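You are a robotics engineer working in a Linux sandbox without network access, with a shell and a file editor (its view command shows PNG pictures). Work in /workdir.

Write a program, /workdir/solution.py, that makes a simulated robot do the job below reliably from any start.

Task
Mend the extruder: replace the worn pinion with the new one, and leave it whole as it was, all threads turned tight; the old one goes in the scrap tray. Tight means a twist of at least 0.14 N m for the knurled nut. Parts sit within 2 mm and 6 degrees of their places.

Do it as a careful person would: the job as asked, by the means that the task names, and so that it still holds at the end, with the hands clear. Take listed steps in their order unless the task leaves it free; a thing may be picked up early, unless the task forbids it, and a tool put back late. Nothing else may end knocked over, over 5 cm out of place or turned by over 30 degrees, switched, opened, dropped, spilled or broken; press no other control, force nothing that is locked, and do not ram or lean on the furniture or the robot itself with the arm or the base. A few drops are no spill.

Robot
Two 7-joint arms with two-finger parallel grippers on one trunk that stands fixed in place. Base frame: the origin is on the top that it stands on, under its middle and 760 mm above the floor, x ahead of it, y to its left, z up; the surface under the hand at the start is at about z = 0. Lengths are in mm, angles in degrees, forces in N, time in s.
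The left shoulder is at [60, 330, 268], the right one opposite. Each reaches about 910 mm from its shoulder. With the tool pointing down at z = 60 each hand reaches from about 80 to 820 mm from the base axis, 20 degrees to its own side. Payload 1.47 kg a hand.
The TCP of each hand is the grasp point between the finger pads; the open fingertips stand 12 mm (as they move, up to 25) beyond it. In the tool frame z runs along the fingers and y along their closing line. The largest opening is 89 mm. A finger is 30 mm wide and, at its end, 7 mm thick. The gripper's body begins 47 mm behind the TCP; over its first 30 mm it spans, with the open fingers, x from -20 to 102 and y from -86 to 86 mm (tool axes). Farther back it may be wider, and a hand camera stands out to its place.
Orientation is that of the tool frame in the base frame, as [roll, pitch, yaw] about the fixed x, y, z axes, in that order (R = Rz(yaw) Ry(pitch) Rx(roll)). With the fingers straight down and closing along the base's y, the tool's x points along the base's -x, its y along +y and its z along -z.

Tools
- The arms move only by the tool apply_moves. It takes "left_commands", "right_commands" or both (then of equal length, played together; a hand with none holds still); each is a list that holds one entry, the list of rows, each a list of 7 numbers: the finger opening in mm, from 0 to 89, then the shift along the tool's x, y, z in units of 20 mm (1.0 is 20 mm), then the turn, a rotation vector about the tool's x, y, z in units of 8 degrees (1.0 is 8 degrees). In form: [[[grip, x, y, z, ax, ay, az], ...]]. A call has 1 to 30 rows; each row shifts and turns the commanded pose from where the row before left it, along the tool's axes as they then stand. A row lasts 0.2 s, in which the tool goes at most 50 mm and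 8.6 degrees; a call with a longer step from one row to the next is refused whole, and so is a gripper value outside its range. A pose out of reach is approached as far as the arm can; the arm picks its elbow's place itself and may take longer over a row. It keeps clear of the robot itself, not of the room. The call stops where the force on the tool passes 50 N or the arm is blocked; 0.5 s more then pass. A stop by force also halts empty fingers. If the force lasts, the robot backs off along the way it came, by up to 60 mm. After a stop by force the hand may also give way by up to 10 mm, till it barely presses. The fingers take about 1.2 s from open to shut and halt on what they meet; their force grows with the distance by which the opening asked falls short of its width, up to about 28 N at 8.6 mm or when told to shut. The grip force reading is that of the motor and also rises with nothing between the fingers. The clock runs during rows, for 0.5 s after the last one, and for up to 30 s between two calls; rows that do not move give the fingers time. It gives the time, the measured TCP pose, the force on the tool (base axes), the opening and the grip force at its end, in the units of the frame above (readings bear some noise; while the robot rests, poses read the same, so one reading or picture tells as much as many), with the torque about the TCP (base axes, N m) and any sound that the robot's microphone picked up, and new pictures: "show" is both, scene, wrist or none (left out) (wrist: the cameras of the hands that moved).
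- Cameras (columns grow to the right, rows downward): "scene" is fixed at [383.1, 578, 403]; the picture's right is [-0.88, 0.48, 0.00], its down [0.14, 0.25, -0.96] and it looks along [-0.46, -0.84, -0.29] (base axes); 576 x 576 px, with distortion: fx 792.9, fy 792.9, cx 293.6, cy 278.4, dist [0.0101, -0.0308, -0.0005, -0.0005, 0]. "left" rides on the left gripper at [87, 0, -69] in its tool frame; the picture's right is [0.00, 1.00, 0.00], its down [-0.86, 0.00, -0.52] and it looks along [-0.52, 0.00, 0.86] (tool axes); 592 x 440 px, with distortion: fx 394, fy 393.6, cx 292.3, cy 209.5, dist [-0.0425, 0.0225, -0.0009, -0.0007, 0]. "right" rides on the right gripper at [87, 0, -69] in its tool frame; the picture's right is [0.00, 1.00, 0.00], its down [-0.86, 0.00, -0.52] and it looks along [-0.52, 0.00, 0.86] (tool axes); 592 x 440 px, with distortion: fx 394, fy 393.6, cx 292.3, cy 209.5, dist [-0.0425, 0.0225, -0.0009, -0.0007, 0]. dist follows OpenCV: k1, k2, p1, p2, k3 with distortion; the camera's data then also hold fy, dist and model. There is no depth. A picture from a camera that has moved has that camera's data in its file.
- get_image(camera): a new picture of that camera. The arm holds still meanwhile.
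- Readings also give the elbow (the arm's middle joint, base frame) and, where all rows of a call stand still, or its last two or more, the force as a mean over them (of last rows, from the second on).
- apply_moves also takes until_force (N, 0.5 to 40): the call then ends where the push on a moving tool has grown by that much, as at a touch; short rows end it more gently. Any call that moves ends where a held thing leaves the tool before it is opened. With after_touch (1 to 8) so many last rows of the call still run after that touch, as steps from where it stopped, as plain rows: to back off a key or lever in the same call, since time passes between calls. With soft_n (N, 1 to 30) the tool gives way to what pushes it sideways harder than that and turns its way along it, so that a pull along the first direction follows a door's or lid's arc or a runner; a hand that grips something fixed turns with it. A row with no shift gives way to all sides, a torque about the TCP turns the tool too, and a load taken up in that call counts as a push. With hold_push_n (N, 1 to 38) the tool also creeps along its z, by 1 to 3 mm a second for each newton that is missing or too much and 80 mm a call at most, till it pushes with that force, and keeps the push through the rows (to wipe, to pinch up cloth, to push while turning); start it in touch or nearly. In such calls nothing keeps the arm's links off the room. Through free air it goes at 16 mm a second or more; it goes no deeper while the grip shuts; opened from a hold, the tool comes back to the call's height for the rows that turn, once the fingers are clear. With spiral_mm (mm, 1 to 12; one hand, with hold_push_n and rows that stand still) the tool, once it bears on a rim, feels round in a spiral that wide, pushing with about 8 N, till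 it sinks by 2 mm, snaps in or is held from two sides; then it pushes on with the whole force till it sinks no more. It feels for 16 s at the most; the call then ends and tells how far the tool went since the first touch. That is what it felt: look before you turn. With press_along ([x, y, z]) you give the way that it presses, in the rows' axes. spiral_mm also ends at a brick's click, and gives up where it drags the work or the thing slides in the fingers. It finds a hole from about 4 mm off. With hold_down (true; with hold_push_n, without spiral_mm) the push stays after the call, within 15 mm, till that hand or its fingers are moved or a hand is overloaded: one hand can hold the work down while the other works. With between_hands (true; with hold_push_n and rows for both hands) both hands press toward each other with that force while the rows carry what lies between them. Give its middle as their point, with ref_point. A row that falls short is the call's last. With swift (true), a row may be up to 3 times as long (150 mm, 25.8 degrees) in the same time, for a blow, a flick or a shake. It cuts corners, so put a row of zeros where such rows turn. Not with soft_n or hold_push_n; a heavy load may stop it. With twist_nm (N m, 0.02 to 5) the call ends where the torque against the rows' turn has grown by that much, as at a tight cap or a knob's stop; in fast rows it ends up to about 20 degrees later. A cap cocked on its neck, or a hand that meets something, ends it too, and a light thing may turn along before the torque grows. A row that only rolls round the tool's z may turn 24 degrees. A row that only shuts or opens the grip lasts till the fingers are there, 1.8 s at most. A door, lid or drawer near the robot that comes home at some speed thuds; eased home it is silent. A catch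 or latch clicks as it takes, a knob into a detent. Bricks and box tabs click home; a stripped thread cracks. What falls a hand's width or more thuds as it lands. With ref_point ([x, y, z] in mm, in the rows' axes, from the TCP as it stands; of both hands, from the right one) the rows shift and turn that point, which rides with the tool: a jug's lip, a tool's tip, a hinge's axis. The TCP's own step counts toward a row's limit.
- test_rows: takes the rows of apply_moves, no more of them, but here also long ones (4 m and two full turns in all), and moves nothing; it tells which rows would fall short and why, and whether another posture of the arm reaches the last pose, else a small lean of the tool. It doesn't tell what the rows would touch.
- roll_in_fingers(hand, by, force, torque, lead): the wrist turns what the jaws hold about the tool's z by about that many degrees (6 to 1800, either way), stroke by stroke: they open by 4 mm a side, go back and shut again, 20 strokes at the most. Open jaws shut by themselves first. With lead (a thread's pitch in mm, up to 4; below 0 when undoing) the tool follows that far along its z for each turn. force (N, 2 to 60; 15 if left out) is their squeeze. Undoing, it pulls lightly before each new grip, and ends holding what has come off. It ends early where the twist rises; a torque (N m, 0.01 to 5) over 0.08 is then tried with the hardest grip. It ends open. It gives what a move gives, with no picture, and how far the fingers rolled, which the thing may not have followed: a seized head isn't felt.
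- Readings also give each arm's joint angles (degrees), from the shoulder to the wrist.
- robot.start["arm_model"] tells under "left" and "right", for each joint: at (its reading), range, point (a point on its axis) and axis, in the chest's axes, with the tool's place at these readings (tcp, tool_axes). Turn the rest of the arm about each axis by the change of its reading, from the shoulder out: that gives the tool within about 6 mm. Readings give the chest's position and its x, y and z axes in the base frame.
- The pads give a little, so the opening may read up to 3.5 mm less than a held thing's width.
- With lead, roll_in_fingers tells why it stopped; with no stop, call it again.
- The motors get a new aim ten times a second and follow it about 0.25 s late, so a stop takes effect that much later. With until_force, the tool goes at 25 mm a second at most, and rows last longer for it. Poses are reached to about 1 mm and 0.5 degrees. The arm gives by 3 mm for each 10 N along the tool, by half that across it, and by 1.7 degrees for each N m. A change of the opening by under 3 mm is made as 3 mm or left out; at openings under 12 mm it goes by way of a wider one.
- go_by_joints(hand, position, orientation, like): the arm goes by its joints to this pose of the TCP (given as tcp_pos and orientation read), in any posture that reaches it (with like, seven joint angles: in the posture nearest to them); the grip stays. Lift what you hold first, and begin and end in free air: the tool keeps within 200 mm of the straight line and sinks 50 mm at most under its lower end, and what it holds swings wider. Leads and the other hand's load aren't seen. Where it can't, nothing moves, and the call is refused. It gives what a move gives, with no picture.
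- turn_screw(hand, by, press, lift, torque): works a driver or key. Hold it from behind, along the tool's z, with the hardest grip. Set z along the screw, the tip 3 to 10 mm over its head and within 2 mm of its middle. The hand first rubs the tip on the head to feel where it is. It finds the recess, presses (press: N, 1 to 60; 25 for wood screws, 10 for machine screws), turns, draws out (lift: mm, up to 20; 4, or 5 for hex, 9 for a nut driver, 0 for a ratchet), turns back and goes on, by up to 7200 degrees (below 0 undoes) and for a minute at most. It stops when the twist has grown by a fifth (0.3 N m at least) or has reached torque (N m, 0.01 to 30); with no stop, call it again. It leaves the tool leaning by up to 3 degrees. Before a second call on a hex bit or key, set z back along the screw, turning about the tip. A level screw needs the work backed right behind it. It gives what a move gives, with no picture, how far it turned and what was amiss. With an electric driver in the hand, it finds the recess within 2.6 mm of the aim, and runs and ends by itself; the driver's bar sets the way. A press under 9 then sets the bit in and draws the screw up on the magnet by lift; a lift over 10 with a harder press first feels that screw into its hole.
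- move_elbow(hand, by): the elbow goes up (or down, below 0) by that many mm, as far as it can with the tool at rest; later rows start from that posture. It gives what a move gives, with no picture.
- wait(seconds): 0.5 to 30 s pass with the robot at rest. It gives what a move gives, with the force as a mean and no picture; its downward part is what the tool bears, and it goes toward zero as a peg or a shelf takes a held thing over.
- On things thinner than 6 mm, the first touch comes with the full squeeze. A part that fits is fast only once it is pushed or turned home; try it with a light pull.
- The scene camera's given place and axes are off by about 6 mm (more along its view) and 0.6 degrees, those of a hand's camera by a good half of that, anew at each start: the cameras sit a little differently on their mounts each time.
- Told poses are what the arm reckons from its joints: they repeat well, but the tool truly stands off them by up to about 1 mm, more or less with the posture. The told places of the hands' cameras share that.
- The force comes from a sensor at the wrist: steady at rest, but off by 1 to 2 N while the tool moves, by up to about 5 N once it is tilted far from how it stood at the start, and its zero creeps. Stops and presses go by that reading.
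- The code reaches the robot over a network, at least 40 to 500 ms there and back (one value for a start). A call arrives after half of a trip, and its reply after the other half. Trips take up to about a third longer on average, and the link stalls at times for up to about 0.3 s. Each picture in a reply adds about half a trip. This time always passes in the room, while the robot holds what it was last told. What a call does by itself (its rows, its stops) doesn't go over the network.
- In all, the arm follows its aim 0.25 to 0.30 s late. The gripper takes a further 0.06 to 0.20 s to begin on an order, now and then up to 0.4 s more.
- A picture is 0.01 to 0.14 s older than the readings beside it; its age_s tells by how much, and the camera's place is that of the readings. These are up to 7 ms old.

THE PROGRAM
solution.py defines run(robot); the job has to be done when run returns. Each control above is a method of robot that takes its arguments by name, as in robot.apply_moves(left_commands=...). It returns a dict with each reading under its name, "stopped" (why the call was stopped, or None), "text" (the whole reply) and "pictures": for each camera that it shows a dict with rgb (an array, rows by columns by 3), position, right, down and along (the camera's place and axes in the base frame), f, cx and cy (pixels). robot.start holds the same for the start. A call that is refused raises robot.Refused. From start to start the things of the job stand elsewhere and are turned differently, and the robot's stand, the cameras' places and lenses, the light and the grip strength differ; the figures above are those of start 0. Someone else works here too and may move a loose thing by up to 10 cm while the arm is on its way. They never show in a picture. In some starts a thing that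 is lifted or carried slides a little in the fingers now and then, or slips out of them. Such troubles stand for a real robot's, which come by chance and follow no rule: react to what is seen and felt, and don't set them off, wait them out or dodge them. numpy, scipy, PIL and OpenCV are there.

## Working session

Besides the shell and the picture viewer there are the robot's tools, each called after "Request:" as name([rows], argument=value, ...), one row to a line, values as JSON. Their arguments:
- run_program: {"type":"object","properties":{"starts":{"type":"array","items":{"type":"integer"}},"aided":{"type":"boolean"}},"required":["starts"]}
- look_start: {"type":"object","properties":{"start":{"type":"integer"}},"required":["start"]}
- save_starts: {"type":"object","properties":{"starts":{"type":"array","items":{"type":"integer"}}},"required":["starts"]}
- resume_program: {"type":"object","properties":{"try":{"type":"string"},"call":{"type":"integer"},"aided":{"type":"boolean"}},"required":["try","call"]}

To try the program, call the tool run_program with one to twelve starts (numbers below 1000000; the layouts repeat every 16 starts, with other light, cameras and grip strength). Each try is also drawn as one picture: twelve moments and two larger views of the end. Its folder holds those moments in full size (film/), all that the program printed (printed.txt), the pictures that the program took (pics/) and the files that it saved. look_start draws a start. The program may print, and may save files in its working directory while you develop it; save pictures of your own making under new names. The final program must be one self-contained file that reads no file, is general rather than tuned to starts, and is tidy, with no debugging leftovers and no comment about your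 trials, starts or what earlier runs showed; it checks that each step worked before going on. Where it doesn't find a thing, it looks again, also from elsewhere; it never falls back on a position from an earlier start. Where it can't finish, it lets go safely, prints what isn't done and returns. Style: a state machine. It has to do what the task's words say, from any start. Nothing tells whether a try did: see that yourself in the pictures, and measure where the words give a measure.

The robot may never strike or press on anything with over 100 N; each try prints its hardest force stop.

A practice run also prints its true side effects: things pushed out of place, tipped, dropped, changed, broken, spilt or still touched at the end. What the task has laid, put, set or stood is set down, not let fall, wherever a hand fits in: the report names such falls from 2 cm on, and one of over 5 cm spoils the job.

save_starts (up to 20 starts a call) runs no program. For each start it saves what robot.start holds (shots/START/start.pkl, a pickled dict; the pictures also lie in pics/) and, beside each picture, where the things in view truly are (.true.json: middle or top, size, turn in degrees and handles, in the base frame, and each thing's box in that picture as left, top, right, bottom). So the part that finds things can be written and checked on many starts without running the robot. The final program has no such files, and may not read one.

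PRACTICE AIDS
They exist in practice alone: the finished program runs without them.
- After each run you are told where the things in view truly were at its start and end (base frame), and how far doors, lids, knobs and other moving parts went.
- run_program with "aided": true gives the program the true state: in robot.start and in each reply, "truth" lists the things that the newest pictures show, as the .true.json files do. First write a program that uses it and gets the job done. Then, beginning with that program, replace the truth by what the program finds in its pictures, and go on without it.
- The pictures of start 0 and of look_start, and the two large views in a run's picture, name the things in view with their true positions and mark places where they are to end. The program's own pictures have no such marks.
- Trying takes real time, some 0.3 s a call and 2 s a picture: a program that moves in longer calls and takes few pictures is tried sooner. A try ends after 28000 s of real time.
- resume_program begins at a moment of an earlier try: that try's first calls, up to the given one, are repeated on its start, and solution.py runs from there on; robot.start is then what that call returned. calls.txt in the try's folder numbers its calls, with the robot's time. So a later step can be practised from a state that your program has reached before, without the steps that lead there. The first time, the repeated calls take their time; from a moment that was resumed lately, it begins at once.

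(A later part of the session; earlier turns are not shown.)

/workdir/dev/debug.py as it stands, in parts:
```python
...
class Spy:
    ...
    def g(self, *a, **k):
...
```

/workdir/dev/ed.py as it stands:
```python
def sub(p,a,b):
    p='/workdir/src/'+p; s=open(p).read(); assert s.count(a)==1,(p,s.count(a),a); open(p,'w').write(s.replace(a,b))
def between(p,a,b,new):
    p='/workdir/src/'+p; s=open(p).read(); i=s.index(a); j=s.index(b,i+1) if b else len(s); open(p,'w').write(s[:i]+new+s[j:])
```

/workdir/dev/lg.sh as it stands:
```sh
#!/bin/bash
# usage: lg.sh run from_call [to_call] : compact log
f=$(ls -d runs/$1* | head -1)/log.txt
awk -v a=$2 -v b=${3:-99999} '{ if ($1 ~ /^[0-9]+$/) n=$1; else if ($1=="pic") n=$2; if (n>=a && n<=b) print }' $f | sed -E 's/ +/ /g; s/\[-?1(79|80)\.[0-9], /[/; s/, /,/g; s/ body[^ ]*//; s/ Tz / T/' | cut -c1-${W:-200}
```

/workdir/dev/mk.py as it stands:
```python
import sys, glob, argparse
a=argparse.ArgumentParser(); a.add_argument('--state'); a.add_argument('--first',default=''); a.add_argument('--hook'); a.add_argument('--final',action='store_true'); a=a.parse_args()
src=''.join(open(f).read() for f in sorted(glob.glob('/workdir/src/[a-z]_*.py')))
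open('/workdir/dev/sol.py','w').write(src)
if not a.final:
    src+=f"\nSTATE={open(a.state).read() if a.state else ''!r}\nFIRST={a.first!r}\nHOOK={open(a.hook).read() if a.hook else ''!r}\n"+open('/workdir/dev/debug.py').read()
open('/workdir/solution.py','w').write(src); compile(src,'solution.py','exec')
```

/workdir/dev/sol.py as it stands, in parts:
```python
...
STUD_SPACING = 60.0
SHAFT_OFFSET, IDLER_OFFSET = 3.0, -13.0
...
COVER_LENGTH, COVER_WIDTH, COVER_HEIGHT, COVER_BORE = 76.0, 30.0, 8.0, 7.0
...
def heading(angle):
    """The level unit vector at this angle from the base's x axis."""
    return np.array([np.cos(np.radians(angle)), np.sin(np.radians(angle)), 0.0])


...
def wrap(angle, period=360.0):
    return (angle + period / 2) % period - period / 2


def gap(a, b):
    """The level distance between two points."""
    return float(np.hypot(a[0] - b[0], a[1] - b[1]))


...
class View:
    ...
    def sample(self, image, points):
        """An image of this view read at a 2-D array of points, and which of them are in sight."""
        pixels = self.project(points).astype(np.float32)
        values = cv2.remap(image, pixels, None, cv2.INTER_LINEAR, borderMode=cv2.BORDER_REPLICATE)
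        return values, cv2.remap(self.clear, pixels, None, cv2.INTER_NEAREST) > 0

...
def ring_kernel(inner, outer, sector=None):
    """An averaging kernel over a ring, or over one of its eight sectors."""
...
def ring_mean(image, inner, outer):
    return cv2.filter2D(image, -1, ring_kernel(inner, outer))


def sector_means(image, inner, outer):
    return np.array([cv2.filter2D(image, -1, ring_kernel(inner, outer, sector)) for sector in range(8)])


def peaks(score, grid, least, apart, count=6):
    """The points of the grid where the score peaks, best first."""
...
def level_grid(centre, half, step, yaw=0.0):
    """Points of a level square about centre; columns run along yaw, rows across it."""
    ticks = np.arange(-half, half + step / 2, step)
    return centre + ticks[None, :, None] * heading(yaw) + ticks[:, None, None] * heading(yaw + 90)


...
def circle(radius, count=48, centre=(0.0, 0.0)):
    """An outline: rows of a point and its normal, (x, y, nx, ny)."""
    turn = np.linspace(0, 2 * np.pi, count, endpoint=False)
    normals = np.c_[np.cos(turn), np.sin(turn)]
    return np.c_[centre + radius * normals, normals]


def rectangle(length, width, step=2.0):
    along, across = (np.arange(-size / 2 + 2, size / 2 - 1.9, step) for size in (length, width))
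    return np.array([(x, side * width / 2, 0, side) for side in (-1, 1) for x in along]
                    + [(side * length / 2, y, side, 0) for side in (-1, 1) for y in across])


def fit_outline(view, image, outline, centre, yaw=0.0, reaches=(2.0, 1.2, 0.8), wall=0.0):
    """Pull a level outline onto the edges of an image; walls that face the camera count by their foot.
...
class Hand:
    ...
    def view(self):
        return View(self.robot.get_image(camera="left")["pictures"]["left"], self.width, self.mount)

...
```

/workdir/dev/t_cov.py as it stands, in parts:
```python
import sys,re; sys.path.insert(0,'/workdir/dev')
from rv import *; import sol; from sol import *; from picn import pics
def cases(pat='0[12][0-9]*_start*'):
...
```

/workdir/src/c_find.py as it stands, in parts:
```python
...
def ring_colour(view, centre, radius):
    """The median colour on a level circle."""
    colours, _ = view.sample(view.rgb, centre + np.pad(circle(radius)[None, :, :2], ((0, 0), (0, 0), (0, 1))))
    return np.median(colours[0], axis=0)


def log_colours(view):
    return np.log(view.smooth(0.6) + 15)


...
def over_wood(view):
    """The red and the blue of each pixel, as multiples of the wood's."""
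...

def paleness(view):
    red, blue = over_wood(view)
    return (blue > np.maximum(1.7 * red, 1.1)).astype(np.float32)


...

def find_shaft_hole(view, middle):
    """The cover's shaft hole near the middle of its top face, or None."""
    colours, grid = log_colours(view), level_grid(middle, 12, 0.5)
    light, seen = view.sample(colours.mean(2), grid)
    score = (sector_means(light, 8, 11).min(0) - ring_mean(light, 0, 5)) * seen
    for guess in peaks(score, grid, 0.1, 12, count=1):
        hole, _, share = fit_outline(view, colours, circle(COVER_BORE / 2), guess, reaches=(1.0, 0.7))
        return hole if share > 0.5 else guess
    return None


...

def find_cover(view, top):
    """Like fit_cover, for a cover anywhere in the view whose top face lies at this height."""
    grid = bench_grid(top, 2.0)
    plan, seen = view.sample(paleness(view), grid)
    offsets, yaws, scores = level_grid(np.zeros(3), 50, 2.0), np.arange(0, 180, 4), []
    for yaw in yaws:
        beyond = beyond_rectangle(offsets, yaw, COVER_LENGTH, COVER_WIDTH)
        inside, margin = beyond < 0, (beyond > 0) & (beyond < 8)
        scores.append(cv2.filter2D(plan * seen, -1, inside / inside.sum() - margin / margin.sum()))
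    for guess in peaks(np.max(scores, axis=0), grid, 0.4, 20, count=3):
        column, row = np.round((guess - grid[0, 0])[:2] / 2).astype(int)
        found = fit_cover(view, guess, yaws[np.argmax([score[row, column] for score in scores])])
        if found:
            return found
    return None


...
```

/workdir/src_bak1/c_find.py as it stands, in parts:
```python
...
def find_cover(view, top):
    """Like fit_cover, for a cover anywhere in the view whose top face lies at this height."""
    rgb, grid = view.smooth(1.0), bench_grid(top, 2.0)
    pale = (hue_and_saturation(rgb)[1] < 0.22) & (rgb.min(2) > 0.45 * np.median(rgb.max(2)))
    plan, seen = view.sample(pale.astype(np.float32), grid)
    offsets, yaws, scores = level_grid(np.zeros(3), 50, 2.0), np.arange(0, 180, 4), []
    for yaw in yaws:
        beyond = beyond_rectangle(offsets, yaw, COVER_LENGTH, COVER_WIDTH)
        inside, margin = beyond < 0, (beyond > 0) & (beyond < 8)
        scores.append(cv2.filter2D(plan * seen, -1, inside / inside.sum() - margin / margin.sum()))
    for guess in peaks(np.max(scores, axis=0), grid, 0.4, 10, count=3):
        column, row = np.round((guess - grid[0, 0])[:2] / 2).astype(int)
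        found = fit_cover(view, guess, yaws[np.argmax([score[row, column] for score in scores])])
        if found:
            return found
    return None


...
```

View /tmp/m.png

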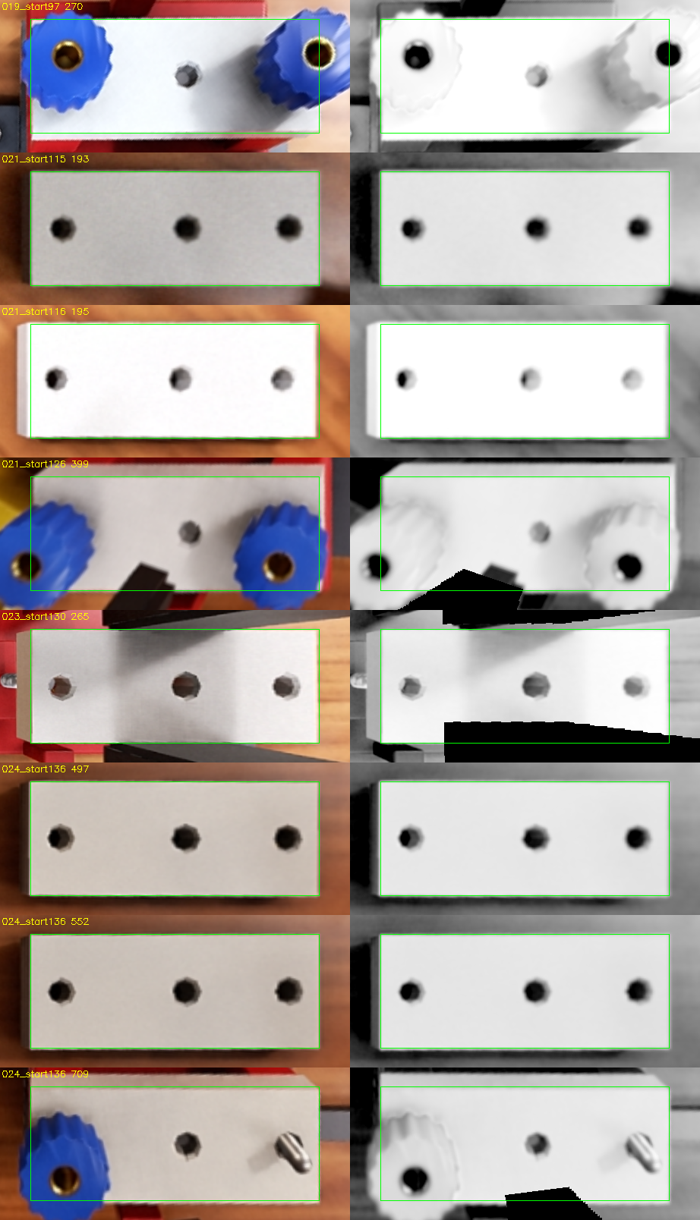

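```bash
cd /workdir; cat > /tmp/e.py <<'E'
import sys; sys.path.insert(0,'/workdir/dev')
from ed import *
between('c_find.py','def find_shaft_hole(','def find_cover(','''def find_hole(view, near):
    """A hole in the cover within a few mm of this point of its top face, or None."""
    colours, grid = log_colours(view), level_grid(near, 12, 0.5)
    light, seen = view.sample(colours.mean(2), grid)
    score = (sector_means(light, 8, 11).min(0) - ring_mean(light, 0, 5)) * seen * (ring_kernel(0, 24) > 0)
    for guess in peaks(score * (np.linalg.norm(grid - near, axis=2) < 7.5), grid, 0.08, 12, count=1):
        hole, _, share = fit_outline(view, colours, circle(COVER_BORE / 2), guess, reaches=(1.0, 0.7))
        return hole if share > 0.5 else guess
    return None


def fit_cover(view, guess, yaw):
    """The middle of the cover's top face and the way to its shaft hole, from a close guess, or None.

    Down on the bench its stud holes are empty and have to show as well.
    """
    middle, yaw, share = fit_outline(view, log_colours(view)[..., 2], rectangle(COVER_LENGTH, COVER_WIDTH),
                                     guess, yaw, reaches=(3.5, 1.5, 0.8), wall=COVER_HEIGHT)
    hole = find_hole(view, middle) if share > 0.3 else None
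    if hole is None:
        return None
    if guess[2] < 3 * COVER_HEIGHT:
        ends = [find_hole(view, middle + side * STUD_SPACING / 2 * heading(yaw)) for side in (-1, 1)]
        if ends[0] is None or ends[1] is None or abs(gap(*ends) - STUD_SPACING) > 4:
            return None
        middle = np.mean(ends, axis=0)
    if (hole - middle) @ heading(yaw) < -SHAFT_OFFSET / 2:
        yaw += 180
    by_hole = hole - SHAFT_OFFSET * heading(yaw)
    return (by_hole, float(wrap(yaw))) if gap(by_hole, middle) < SHAFT_OFFSET else None


'''.replace(' * (ring_kernel(0, 24) > 0)',''))
sub('c_find.py','''def paleness(view):
    red, blue = over_wood(view)
    return (blue > np.maximum(1.7 * red, 1.1)).astype(np.float32)
''','''def paleness(view):
    red, blue = over_wood(view)
    return ((blue > 1.7 * red) & (blue < 4 * red) & (red > 0.55)).astype(np.float32)
''')
sub('c_find.py','grid, 0.4, 20, count=3)','grid, 0.4, 10, count=3)')
sub('g_job.py','find_shaft_hole(','find_hole(')
E
python3 /tmp/e.py; python3 dev/mk.py; cat > /tmp/t.py <<'E'
import sys; sys.path.insert(0,'/workdir/dev')
from t_cov import *
np.set_printoptions(precision=2)
R=[];fp=0;k=0
for r,n,v,p,yaw,tyaw,ok in cases():
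    k+=1
    f=fit_cover(v,p+(1,-1,0),yaw+1.5); g=find_cover(v,p[2]) if p[2]<30 else f
    off=[fit_cover(v,p+d*heading(yaw),yaw+t) for d in (27,33,-27,-33) for t in (0,)] if p[2]<30 else []
    if not f or not g or any(off) or gap(f[0],g[0])>0.7 or gap(f[0],p)>0.7 or abs(wrap(f[1]-yaw))>2: print(r,n,p,ok,f and f[0],g and g[0],[o[0] for o in off if o])
print(k)
E
time python3 /tmp/t.py
```

```text
019_start97 85 [ 272.8 -158.2    8. ] True [ 272.75 -158.19    8.  ] None []
021_start115 412 [ 156.7 -123.2    8. ] False None None []
021_start116 195 [181.3  83.7   8. ] False [182.12  85.05   8.  ] [182.12  85.06   8.  ] []
021_start126 179 [174.1  77.2   8. ] True [173.99  77.24   8.  ] [174.02  77.24   8.  ] [array([141.55,  77.31,   8.  ]), array([141.33,  77.24,   8.  ])]
021_start126 223 [174.2  77.2   8. ] True [174.06  77.23   8.  ] [174.21  77.23   8.  ] [array([141.46,  76.8 ,   8.  ]), array([141.55,  77.12,   8.  ])]
021_start126 399 [132.5 -22.8  76. ] False [132.81 -21.9   76.  ] [132.81 -21.9   76.  ] []
023_start132 376 [172.8  76.2   8. ] True [172.74  76.29   8.  ] [172.71  76.29   8.  ] [array([140.  ,  76.06,   8.  ]), array([139.89,  76.21,   8.  ])]
023_start132 486 [173.   76.3   8. ] True [173.18  76.34   8.  ] [173.17  76.35   8.  ] [array([140.35,  76.18,   8.  ]), array([140.35,  76.34,   8.  ])]
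024_start134 270 [132.5 -22.6  76. ] False [132.32 -24.07  76.  ] [132.32 -24.07  76.  ] []
024_start135 334 [132.7 -22.2  76. ] False [134.27 -22.56  76.  ] [134.27 -22.56  76.  ] []
024_start136 441 [171.3 -91.3   8. ] False None [ 170.71 -118.32    8.  ] [array([ 170.71, -118.33,    8.  ]), array([ 170.8 , -118.15,    8.  ])]
024_start136 447 [171.5 -91.6   8. ] True None [ 170.86 -118.62    8.  ] [array([ 170.86, -118.63,    8.  ]), array([ 170.85, -118.62,    8.  ])]
024_start136 451 [171.1 -91.6   8. ] True None [ 170.74 -118.51    8.  ] [array([ 170.73, -118.51,    8.  ])]
024_start136 455 [171.  -91.1   8. ] True None [ 170.82 -118.62    8.  ] [array([ 170.82, -118.62,    8.  ])]
024_start136 461 [170.9 -91.4   8. ] False None [ 170.65 -119.24    8.  ] [array([ 170.65, -119.25,    8.  ]), array([ 170.67, -119.23,    8.  ])]
024_start148 318 [132.  -23.9  76. ] True [132.03 -22.84  76.  ] [132.03 -22.84  76.  ] []
138
real	0m27.582s
user	0m27.667s
sys	0m0.084s
```

```bash
cd /workdir; cat > /tmp/e.py <<'E'
import sys; sys.path.insert(0,'/workdir/dev')
from ed import *
sub('c_find.py','''        if ends[0] is None or ends[1] is None or abs(gap(*ends) - STUD_SPACING) > 4:
            return None
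''','''        face = ring_colour(view, hole, 5.5)[2]
        if any(end is None or ring_colour(view, end, 5.5)[2] < 0.65 * face for end in ends):
            return None
''')
E
python3 /tmp/e.py; python3 dev/mk.py; time python3 /tmp/t.py
```

```text
019_start97 85 [ 272.8 -158.2    8. ] True [ 272.75 -158.19    8.  ] None []
021_start115 412 [ 156.7 -123.2    8. ] False None None []
021_start116 195 [181.3  83.7   8. ] False [182.12  85.05   8.  ] [182.12  85.06   8.  ] []
021_start126 399 [132.5 -22.8  76. ] False [132.81 -21.9   76.  ] [132.81 -21.9   76.  ] []
024_start134 270 [132.5 -22.6  76. ] False [132.32 -24.07  76.  ] [132.32 -24.07  76.  ] []
024_start135 334 [132.7 -22.2  76. ] False [134.27 -22.56  76.  ] [134.27 -22.56  76.  ] []
024_start136 441 [171.3 -91.3   8. ] False None [ 170.71 -118.32    8.  ] [array([ 170.71, -118.33,    8.  ]), array([ 170.8 , -118.15,    8.  ])]
024_start136 447 [171.5 -91.6   8. ] True None [ 170.86 -118.62    8.  ] [array([ 170.86, -118.63,    8.  ]), array([ 170.85, -118.62,    8.  ])]
024_start136 451 [171.1 -91.6   8. ] True None [ 170.74 -118.51    8.  ] [array([ 170.73, -118.51,    8.  ])]
024_start136 455 [171.  -91.1   8. ] True None [ 170.82 -118.62    8.  ] [array([ 170.82, -118.62,    8.  ])]
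024_start136 461 [170.9 -91.4   8. ] False None None []
024_start148 318 [132.  -23.9  76. ] True [132.03 -22.84  76.  ] [132.03 -22.84  76.  ] []
138
real	0m27.585s
user	0m27.592s
sys	0m0.164s
```

```bash
cd /workdir; W=230 dev/lg.sh 024_start136 172 180 | grep -v '^ choose'; grep -l "left the tool\|Slipped" runs/*/log.txt; grep -h "check_hold" runs/02[1-4]*/log.txt | awk '{print $NF}' | sort -n | tail -8 | tr '\n' ' '; grep -n "check_hold.*-> [1-9]" runs/02[1-4]*/log.txt | cut -c1-170
```

```text
 172 338.9 4 [131.4,-21.6,108.3] [0.1,-89.8] F [0.3,-1.2,-0.9] T0.0 w 41.6 J7 -15.6 {'until_force': 7} 
 173 341.0 6 [132.1,-21.4,94.6] [0.0,-90.3] F [0.2,-0.5,-0.6] T0.01 w 41.6 J7 -15.5 {'until_force': 4.0} 
 174 342.7 1 [132.1,-21.4,94.8] [0.0,-90.3] F [0.1,-0.5,-0.7] T0.01 w 30.0 J7 -15.5 
 close_on <cover [132.2 -21.8 68. ] 90.0 hold [ 0.4 -0. 22.8]> P([132.2 -21.8 94.5] -90 0) 42.00 -> True
 pic 175 pinion[165,89,9]-128/0 cover[132,-23,72]-90/0 knurle[198,38,7]47/0 knurle[201,-23,7]16/0 wornp[132,-20,59]-91/0 scrap[36,-149,11]-93/0
 sight <cover [132.1 -22.4 68. ] 89.8 hold [ 0.4 -0. 22.8]> -> True
 check_hold <cover [132.1 -22.4 68. ] 89.8 hold [ 1. 0. 22.8]> -> 0.70
 176 345.0 5 [132.1,-21.5,97.5] [0.0,-90.3] F [0.2,-0.5,-0.8] T0.01 w 30.0 J7 -15.7 
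 pulls_back 3 -1.70 -> False
 177 346.7 5 [132.4,-21.6,115.4] [-0.4,-90.3] F [0.3,-0.6,-0.7] T0.0 w 0.0 J7 -17.2 stopped in row 5 (left hand): the held thing left the tool; the commanded pose is now the measured one
!! on_lift_cover Slipped('the cover slipped out of the fingers')
== on_recover call 177 t 346.7
 178 348.1 1 [132.4,-21.6,115.2] [-0.4,-90.3] F [0.2,-0.6,-0.6] T0.0 w 22.1 J7 -17.2 
 179 349.8 4 [132.7,-20.7,155.8] [-0.6,-90.3] F [0.2,-0.6,-0.3] T0.0 w 22.1 J7 -18.1 
 on_recover -> State.RETRIEVE
== on_retrieve call 179 t 349.8
runs/018_start97/log.txt
runs/019_start97/log.txt
runs/024_start136/log.txt
1.80 1.82 1.86 1.94 2.03 2.21 2.70 2.98 runs/021_start115/log.txt:100:  check_hold <nut [131.3 -56.   96. ] 180.1 hold [-1.5 -0.  20.2]> -> 1.82
runs/021_start115/log.txt:172:  check_hold <nut [130.3   4.2  96.2] 180.1 hold [-2.1 -0.1 19.6]> -> 2.70
runs/023_start130/log.txt:171:  check_hold <nut [131.  -93.9  95.7] 180.0 hold [-1.1 -0.3 20.7]> -> 1.18
runs/023_start132/log.txt:317:  check_hold <nut [131.5 -52.1  95.9] 179.6 hold [ 0.5 -0.  19.5]> -> 1.09
runs/023_start132/log.txt:734:  check_hold <nut [132.7   5.2  98.3] 118.7 hold [-2.8  0.3 20.1]> -> 2.21
runs/023_start133/log.txt:100:  check_hold <nut [131.4 -52.7  95.7] 179.8 hold [ 0.5  0.1 20.4]> -> 1.51
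runs/024_start129/log.txt:176:  check_hold <nut [130.9   4.2  95.5] 180.2 hold [-1.7  0.  20.2]> -> 1.94
runs/024_start129/log.txt:445:  check_hold <nut [133.1   4.7  97.7] 299.8 hold [-1.1  0.1 19.9]> -> 1.62
runs/024_start134/log.txt:173:  check_hold <nut [132.1   4.8  95.2] 180.0 hold [-2.1  0.4 20.8]> -> 2.98
runs/024_start135/log.txt:137:  check_hold <nut [134.4 -50.4  95.7] 180.1 hold [ 2.1 -0.1 19.7]> -> 1.86
runs/024_start135/log.txt:301:  check_hold <new pinion [135.7 -16.6  98.5] -89.9 hold [-1.2 -0.5 24.8]> -> 1.25
runs/024_start135/log.txt:336:  check_hold <cover [134.8 -20.2  98.3] 90.4 hold [-1.3 -0.9 22.3]> -> 2.03
runs/024_start136/log.txt:105:  check_hold <nut [132.6 -51.5  96.3] 179.8 hold [ 1.5  0.1 20. ]> -> 1.72
runs/024_start136/log.txt:316:  check_hold <new pinion [132.7 -17.3  98.3] -148.8 hold [-1.4 -0.3 24.4]> -> 1.80
```

```bash
cd /workdir; grep -n '!!\|==' runs/024_start135/log.txt; W=150 dev/lg.sh 024_start135 300 440 | grep -v '^ choose' | sed -E 's/ pinion.*cover\[/ cover[/; s/ knurle.*//' | head -120
```

```text
1:== on_get_ready call 0 t 0
5:== on_survey call 2 t 8.0
43:== on_set_out call 61 t 63.2
76:== on_undo_nut call 210 t 97.3
148:== on_undo_nut call 271 t 213.8
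218:== on_lift_cover call 330 t 333.2
253:== on_scrap_worn call 356 t 370.8
278:== on_fit_pinion call 374 t 398.3
312:== on_fit_cover call 396 t 429.2
383:== on_fit_nut call 444 t 494.6
472:== on_fit_nut call 518 t 633.2
567:== on_check call 598 t 790.3
 300 273.8 8 [133.4,7.6,105.4] [0.1,70.1] F [-2.4,-1.6,1.4] T0.02 w 21.6 J7 167.5 
 301 277.5 11 [134.2,7.9,105.0] [-0.1,-110.2] F [0.4,-0.2,-0.6] T-0.01 w 32.3 J7 10.1 
 302 278.9 1 [134.0,8.0,105.0] [-0.2,-110.2] F [-0.6,0.1,-0.4] T-0.01 w 21.6 J7 10.2 
 303 281.1 8 [133.5,7.8,105.3] [0.2,69.7] F [-1.2,-1.2,-0.1] T-0.03 w 21.6 J7 167.2 
 304 284.1 10 [134.4,8.2,104.6] [-0.3,-109.9] F [0.3,-0.3,-0.8] T-0.01 w 32.3 J7 10.4 
 305 285.1 2 [133.8,7.3,107.1] [0.2,-109.8] F [0.5,-0.2,-0.6] T-0.01 w 32.3 J7 10.6 
 306 286.5 1 [133.5,7.4,107.1] [0.2,-109.8] F [-1.1,0.1,-0.9] T0.02 w 21.6 J7 10.6 
 307 288.7 8 [133.1,7.6,107.2] [0.0,70.2] F [-0.7,-0.8,0.0] T0.01 w 21.6 J7 167.8 
 308 291.7 11 [133.5,7.4,106.8] [0.2,-110.2] F [0.6,-0.5,-0.8] T0.0 w 31.7 J7 10.3 
 309 292.9 1 [133.5,7.4,106.8] [0.2,-110.2] F [0.2,-0.3,-0.5] T-0.01 w 21.6 J7 10.3 
 310 295.1 8 [133.4,7.8,107.1] [0.1,69.9] F [-2.5,-0.8,0.3] T-0.01 w 21.6 J7 167.5 
 311 298.1 10 [134.0,7.1,106.8] [0.4,-110.3] F [0.7,-0.2,-0.6] T-0.01 w 32.3 J7 10.4 
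 312 299.5 1 [133.7,7.2,106.8] [0.4,-110.3] F [-0.9,0.1,-0.6] T0.0 w 21.6 J7 10.4 
 313 301.7 8 [133.2,7.6,106.9] [-0.1,70.1] F [-2.1,-2.3,-0.6] T-0.02 w 21.6 J7 167.6 
 314 303.1 4 [133.4,7.8,107.1] [-0.2,70.3] F [-0.1,-3.4,-5.2] T0.02 w 21.6 J7 167.6 
 pulls_back 2 -0.60 -> True
 315 304.1 2 [133.4,7.8,107.1] [-0.1,70.2] F [0.0,-3.3,-5.2] T0.02 w 21.6 J7 167.6 
 316 307.7 11 [134.1,7.4,109.0] [0.1,-110.7] F [0.5,-0.4,-0.9] T-0.01 w 32.3 J7 9.8 
 317 308.8 2 [133.3,7.9,107.3] [0.0,-109.9] F [0.8,-0.5,-0.8] T0.0 w 32.3 J7 10.8 
 318 310.1 1 [133.5,7.8,107.3] [0.0,-109.9] F [1.4,-0.8,-0.6] T-0.02 w 21.6 J7 10.8 
 319 312.4 8 [133.3,7.9,107.1] [0.1,70.6] F [-1.4,-2.5,-0.2] T0.0 w 21.6 J7 168.4 
 320 313.8 4 [133.2,7.8,109.3] [0.1,70.3] F [-0.2,-1.6,-0.9] T-0.01 w 21.6 J7 168.2 
 pulls_back 2 -0.80 -> False
 321 315.4 5 [133.7,8.0,112.7] [-0.1,70.3] F [0.6,-0.2,-0.6] T0.0 w 21.6 J7 167.7 
 pulls_back 3 -0.80 -> False
 322 316.4 2 [134.3,8.6,122.8] [0.1,70.2] F [0.7,-0.4,-0.7] T-0.01 w 21.6 J7 168.3 
 pic 323 cover[133,-23,72]-90/0
 sight <nut [134.2 8.2 95.3] 180.4 hold [-0.3 -0. 20.5]> -> True
 check_hold <nut [134.2 8.2 95.3] 180.4 hold [-0.3 -0. 20.5]> -> 0.08
 325 322.9 T1 28 [280.0,-28.6,128.7] [0.1,-120.0] F [0.4,-0.6,-0.9] T0.0 w 21.6 J7 -19.2 
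 326 327.5 20 [280.4,-28.7,37.6] [0.0,-120.0] F [0.5,-0.4,-0.9] T-0.01 w 21.6 J7 -14.6 {'until_force': 7} 
 327 330.2 13 [280.2,-29.5,27.0] [0.0,-120.0] F [0.4,-0.3,-0.2] T-0.01 w 21.6 J7 -13.9 {'until_force': 3.0} stopped in row 10 (left hand): the force o
 328 331.4 1 [280.2,-29.5,26.9] [0.0,-120.0] F [0.8,-0.8,-0.7] T0.0 w 32.3 J7 -13.9 
 329 333.2 6 [280.5,-28.9,86.8] [-0.1,-120.0] F [0.4,-0.3,-0.6] T-0.01 w 32.3 J7 -17.5 
 lower <nut [280.4 -29.3 0. ] -9.8 hold [-0.3 -0. 20.5]> P([280.8 -28.3 27.5] -120 0) [P([134.3 8.6 130. ] 70 -0) P([280.8 -28.3 130. ] -120 0) P([280
 pic 330 cover[133,-23,72]-90/0
 sight <nut [280.9 -28.6 0. ] -9.8 hold [-0.3 -0. 20.5]> -> True
 on_undo_nut -> State.LIFT_COVER
== on_lift_cover call 330 t 333.2
 331 334.6 1 [280.6,-28.6,87.1] [0.0,-120.0] F [0.5,-0.5,-0.8] T0.0 w 42.5 J7 -17.5 
 333 337.1 T1 9 [131.8,-21.9,139.8] [0.1,-90.4] F [0.6,-0.4,-0.5] T0.0 w 42.5 J7 26.1 
 pic 334 cover[133,-23,72]-90/0
 sight <cover [132.7 -22.2 68. ] 90.0 hold [ 0. 0. 22.5]> 3 -> False
 336 338.5 T1 2 [132.1,-21.9,139.8] [0.1,-90.4] F [0.9,-0.5,-0.7] T0.0 w 42.5 J7 26.1 
 337 342.5 17 [183.8,-51.5,131.4] [-20.1,150.2] F [0.8,-0.8,-0.5] T-0.02 w 42.5 J7 -97.8 {'until_force': 7} 
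 338 343.5 2 [182.2,-50.6,131.3] [-19.8,149.8] F [0.5,-0.6,-0.4] T-0.02 w 42.5 J7 -97.8 
 pic 339 cover[133,-23,72]-90/0
 sight <cover [134.7 -22.1 68. ] 90.2 hold [ 0. 0. 22.5]> 3 -> True
 confirm <cover [134.7 -22.1 68. ] 90.2 hold [ 0. 0. 22.5]> 3 -> True
 341 344.7 T1 2 [182.7,-50.6,131.1] [-19.9,149.7] F [0.4,-0.4,-0.5] T-0.01 w 42.5 J7 -98.0 
 342 348.8 17 [134.9,-22.5,125.9] [-0.2,-89.6] F [1.1,-0.1,-0.5] T-0.01 w 42.5 J7 27.7 {'until_force': 7} 
 343 349.8 2 [134.0,-22.2,124.4] [0.2,-89.6] F [0.8,-0.5,-0.7] T0.0 w 42.5 J7 27.9 
 344 351.2 4 [135.1,-22.1,108.6] [-0.2,-89.6] F [0.7,-0.4,-0.4] T-0.01 w 42.5 J7 28.1 {'until_force': 7} 
 345 353.0 6 [134.5,-22.5,94.5] [0.2,-90.2] F [0.7,-0.4,-0.7] T-0.01 w 42.5 J7 28.4 {'until_force': 4.0} 
 346 354.4 1 [134.1,-22.3,94.4] [0.2,-90.2] F [-0.4,0.2,0.2] T0.01 w 29.9 J7 28.4 
 close_on <cover [134.7 -22.1 68. ] 90.2 hold [-0.1 -0. 22.4]> P([134.7 -22.1 94.5] -90 0) 42.00 -> True
 pic 347 cover[133,-23,72]-90/0
 sight <cover [134.6 -21.4 68. ] 90.3 hold [-0.1 -0. 22.4]> -> True
 check_hold <cover [134.6 -21.4 68. ] 90.3 hold [-0.8 -0.4 22.4]> -> 0.87
 348 356.1 5 [134.0,-22.1,97.1] [0.2,-90.2] F [0.6,-0.4,-0.9] T0.01 w 29.9 J7 28.3 
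 pulls_back 3 -1.70 -> False
 349 357.7 5 [135.6,-22.1,115.3] [-0.2,-89.6] F [0.6,-0.2,-0.9] T-0.01 w 29.9 J7 27.7 
 351 361.1 T1 13 [95.8,129.8] [-179.8,0.0,-164.8] F [0.8,-0.7,-0.8] T-0.01 w 29.9 J7 -52.1 
 352 365.7 20 [96.6,35.7] [-179.9,0.0,-165.3] F [0.8,-0.4,-0.5] T-0.01 w 29.9 J7 -49.7 {'until_force': 7} 
 353 368.0 12 [96.1,26.6] [179.7,0.0,-164.8] F [0.6,-0.4,0.0] T0.0 w 29.9 J7 -48.7 {'until_force': 3.0} stopped in row 9 (left hand): the force on the
 354 369.2 1 [96.1,26.5] [179.7,0.0,-164.8] F [0.5,-0.3,-0.7] T0.0 w 41.6 J7 -48.7 
 355 370.8 5 [97.0,87.3] [180.0,0.0,-164.9] F [0.6,-0.4,-1.0] T0.0 w 41.6 J7 -51.5 
 lower <cover [181.1 96. 0. ] 15.6 hold [-0.8 -0.4 22.4]> P([180.1 96.2 26.4] -165 0) [P([135.6 -22.1 130. ] -90 0) P([180.1 96.2 130. ] -165 0) P([18
 pic 356 cover[178,96,4]-165/0
 sight <cover [179.5 96.8 0. ] 15.3 hold [-0.8 -0.4 22.4]> -> True
 on_lift_cover -> State.SCRAP_WORN
== on_scrap_worn call 356 t 370.8
 357 372.1 1 [96.9,87.2] [179.9,0.0,-164.9] F [0.7,-0.3,-0.7] T0.0 w 21.6 J7 -51.5 
 359 375.6 T1 14 [135.8,-18.8,129.9] [-0.1,-89.8] F [0.6,-0.2,-0.5] T-0.01 w 21.6 J7 26.6 
 360 376.6 2 [134.4,-18.5,124.7] [0.2,-89.8] F [0.7,-0.1,-0.6] T0.0 w 21.6 J7 27.0 {'until_force': 7} 
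 361 378.4 6 [133.9,-18.3,97.5] [-0.4,-89.9] F [0.4,-0.6,-0.5] T0.0 w 21.6 J7 28.5 {'until_force': 7} 
 362 380.2 6 [134.5,-18.9,82.5] [0.2,-89.5] F [0.5,-0.4,-0.5] T0.0 w 21.6 J7 28.9 {'until_force': 4.0} 
 363 381.4 1 [134.0,-19.1,82.6] [0.2,-89.6] F [-1.7,-0.8,-0.4] T0.0 w 16.1 J7 28.9 
 close_on <worn pinion [134.6 -18.4 50. ] 0.0 hold [-0.6 -0. 24.1]> P([134.6 -18.4 83. ] -90 0) 22.00 -> True
 check_hold <worn pinion [133.9 -18.4 50. ] 0.0 hold [-0.6 -0. 24.1]> -> 0.00
 364 383.0 5 [134.1,-18.7,85.2] [0.2,-89.5] F [-0.7,-1.2,-1.3] T-0.01 w 16.1 J7 28.7 
 pulls_back 3 -1.60 -> False
 365 385.0 7 [135.0,-17.6,111.2] [0.1,-89.6] F [0.6,-0.3,-0.7] T-0.01 w 16.1 J7 27.9 
 367 387.7 T1 6 [92.5,-127.7,139.6] [-0.2,-90.2] F [0.7,-0.4,-0.8] T-0.01 w 16.1 J7 -8.9 
 368 390.3 10 [93.8,-127.8,91.9] [-0.1,-89.8] F [0.4,-0.3,-0.7] T0.0 w 16.1 J7 -15.1 {'until_force': 7} 
 pic 369 cover[178,96,4]-165/0
 370 393.1 10 [93.4,-127.4,45.5] [-0.1,-89.8] F [0.5,-0.3,-0.8] T0.0 w 16.1 J7 -20.5 {'until_force': 7} 
 371 395.5 12 [93.0,-127.5,36.0] [0.3,-90.3] F [0.6,-0.3,-0.2] T0.0 w 16.1 J7 -21.4 {'until_force': 3.0} stopped in row 9 (left hand): the force on th
 372 396.7 1 [93.0,-127.5,35.9] [0.3,-90.3] F [0.6,-0.4,-0.5] T0.0 w 26.0 J7 -21.4 
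 373 398.3 5 [93.1,-127.4,95.5] [0.4,-90.4] F [0.3,-0.3,-0.7] T0.0 w 26.0 J7 -14.3 
 lower <worn pinion [ 93.1 -126.8 0. ] -0.7 hold [-0.6 -0. 24.1]> P([ 93. -127.5 36.6] -90 0) [] 26.00 -> None
 pic 374 cover[178,96,4]-165/0
 sight <worn pinion [ 93. -125. 4.] -0.7 hold [-0.6 -0. 24.1]> 25 -> True
 confirm <worn pinion [ 93. -125. 4.] -0.7 hold [-0.6 -0. 24.1]> 25 -> True
 on_scrap_worn -> State.FIT_PINION
== on_fit_pinion call 374 t 398.3
 375 399.8 1 [93.2,-127.4,95.6] [0.4,-90.4] F [0.6,-0.2,-0.7] T0.0 w 28.8 J7 -14.2 
 377 403.7 T1 16 [205.3,-22.1,130.0] [0.1,0.1] F [0.3,-0.2,-0.6] T0.0 w 28.8 J7 77.7 
 378 405.9 8 [205.2,-21.7,93.1] [-0.3,0.0] F [0.6,-0.4,-0.7] T0.0 w 28.8 J7 73.2 {'until_force': 7} 
 pic 379 cover[178,96,4]-165/0
 sight <new pinion [204.5 -22.2 0. ] -0.2 hold [-7.6 -0. 21. ]> -> True
 380 408.1 7 [205.1,-22.6,58.8] [0.2,0.0] F [0.3,-0.2,-0.7] T0.0 w 28.8 J7 64.1 {'until_force': 7} 
 pic 381 cover[178,96,4]-165/0
 sight <new pinion [204.4 -22.2 0. ] -0.2 hold [-7.6 -0. 21. ]> -> True
 382 409.2 2 [203.5,-22.2,51.2] [0.2,0.0] F [0.7,-0.3,-0.5] T0.0 w 28.8 J7 62.2 {'until_force': 7} 
 383 411.4 8 [204.3,-21.9,33.2] [-0.2,0.0] F [0.8,-0.2,-0.6] T0.0 w 28.8 J7 55.9 {'until_force': 4.0} 
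 384 412.8 1 [204.3,-21.9,33.3] [-0.2,0.0] F [0.6,-0.3,-0.5] T0.0 w 15.6 J7 55.9 
 close_on <new pinion [204.4 -22.2 0. ] -0.2 hold [-0. 0. 24.8]> P([204.4 -22.2 33. ] 0 0) 28.00 -> True
 pic 385 cover[178,96,4]-165/0
 sight <new pinion [204.4 -21.8 0. ] -0.2 hold [-0. 0. 24.8]> -> False
 check_hold <new pinion [204.4 -21.8 0. ] -0.2 hold [-0. 0. 24.8]> -> 0.00
 386 414.1 3 [205.0,-22.2,45.3] [-0.2,0.0] F [0.6,-0.4,-0.9] T0.0 w 15.6 J7 59.6 
 pick <new pinion [204.4 -21.8 0. ] -0.2 hold [-0. 0. 24.8]> -> P([204.4 -22.2 33. ] 0 0)
 388 418.2 T1 17 [133.4,-18.3,139.4] [-0.4,-89.8] F [0.6,-0.5,-0.8] T0.0 w 15.6 J7 11.4 
 389 419.2 2 [135.1,-17.8,131.8] [0.0,-89.7] F [1.0,-0.2,-0.8] T0.0 w 15.6 J7 11.0 {'until_force': 7} 
 pic 390 cover[178,96,4]-165/0
 sight <new pinion [135.7 -16.6 98.5] -89.9 hold [-0. 0. 24.8]> -> True
 check_hold <new pinion [135.7 -16.6 98.5] -89.9 hold [-1.2 -0.5 24.8]> -> 1.25
 391 420.9 5 [134.5,-20.1,107.3] [-0.1,-89.8] F [0.5,-0.3,-0.6] T0.0 w 15.6 J7 8.8 {'until_force': 7} 
 392 422.4 23 [133.8,-20.0,105.5] [-0.1,-89.8] F [0.5,-0.4,-0.7] T0.0 w 15.6 J7 8.6 {'until_force': 3.0} stopped in row 5 (left hand): the force on th
```

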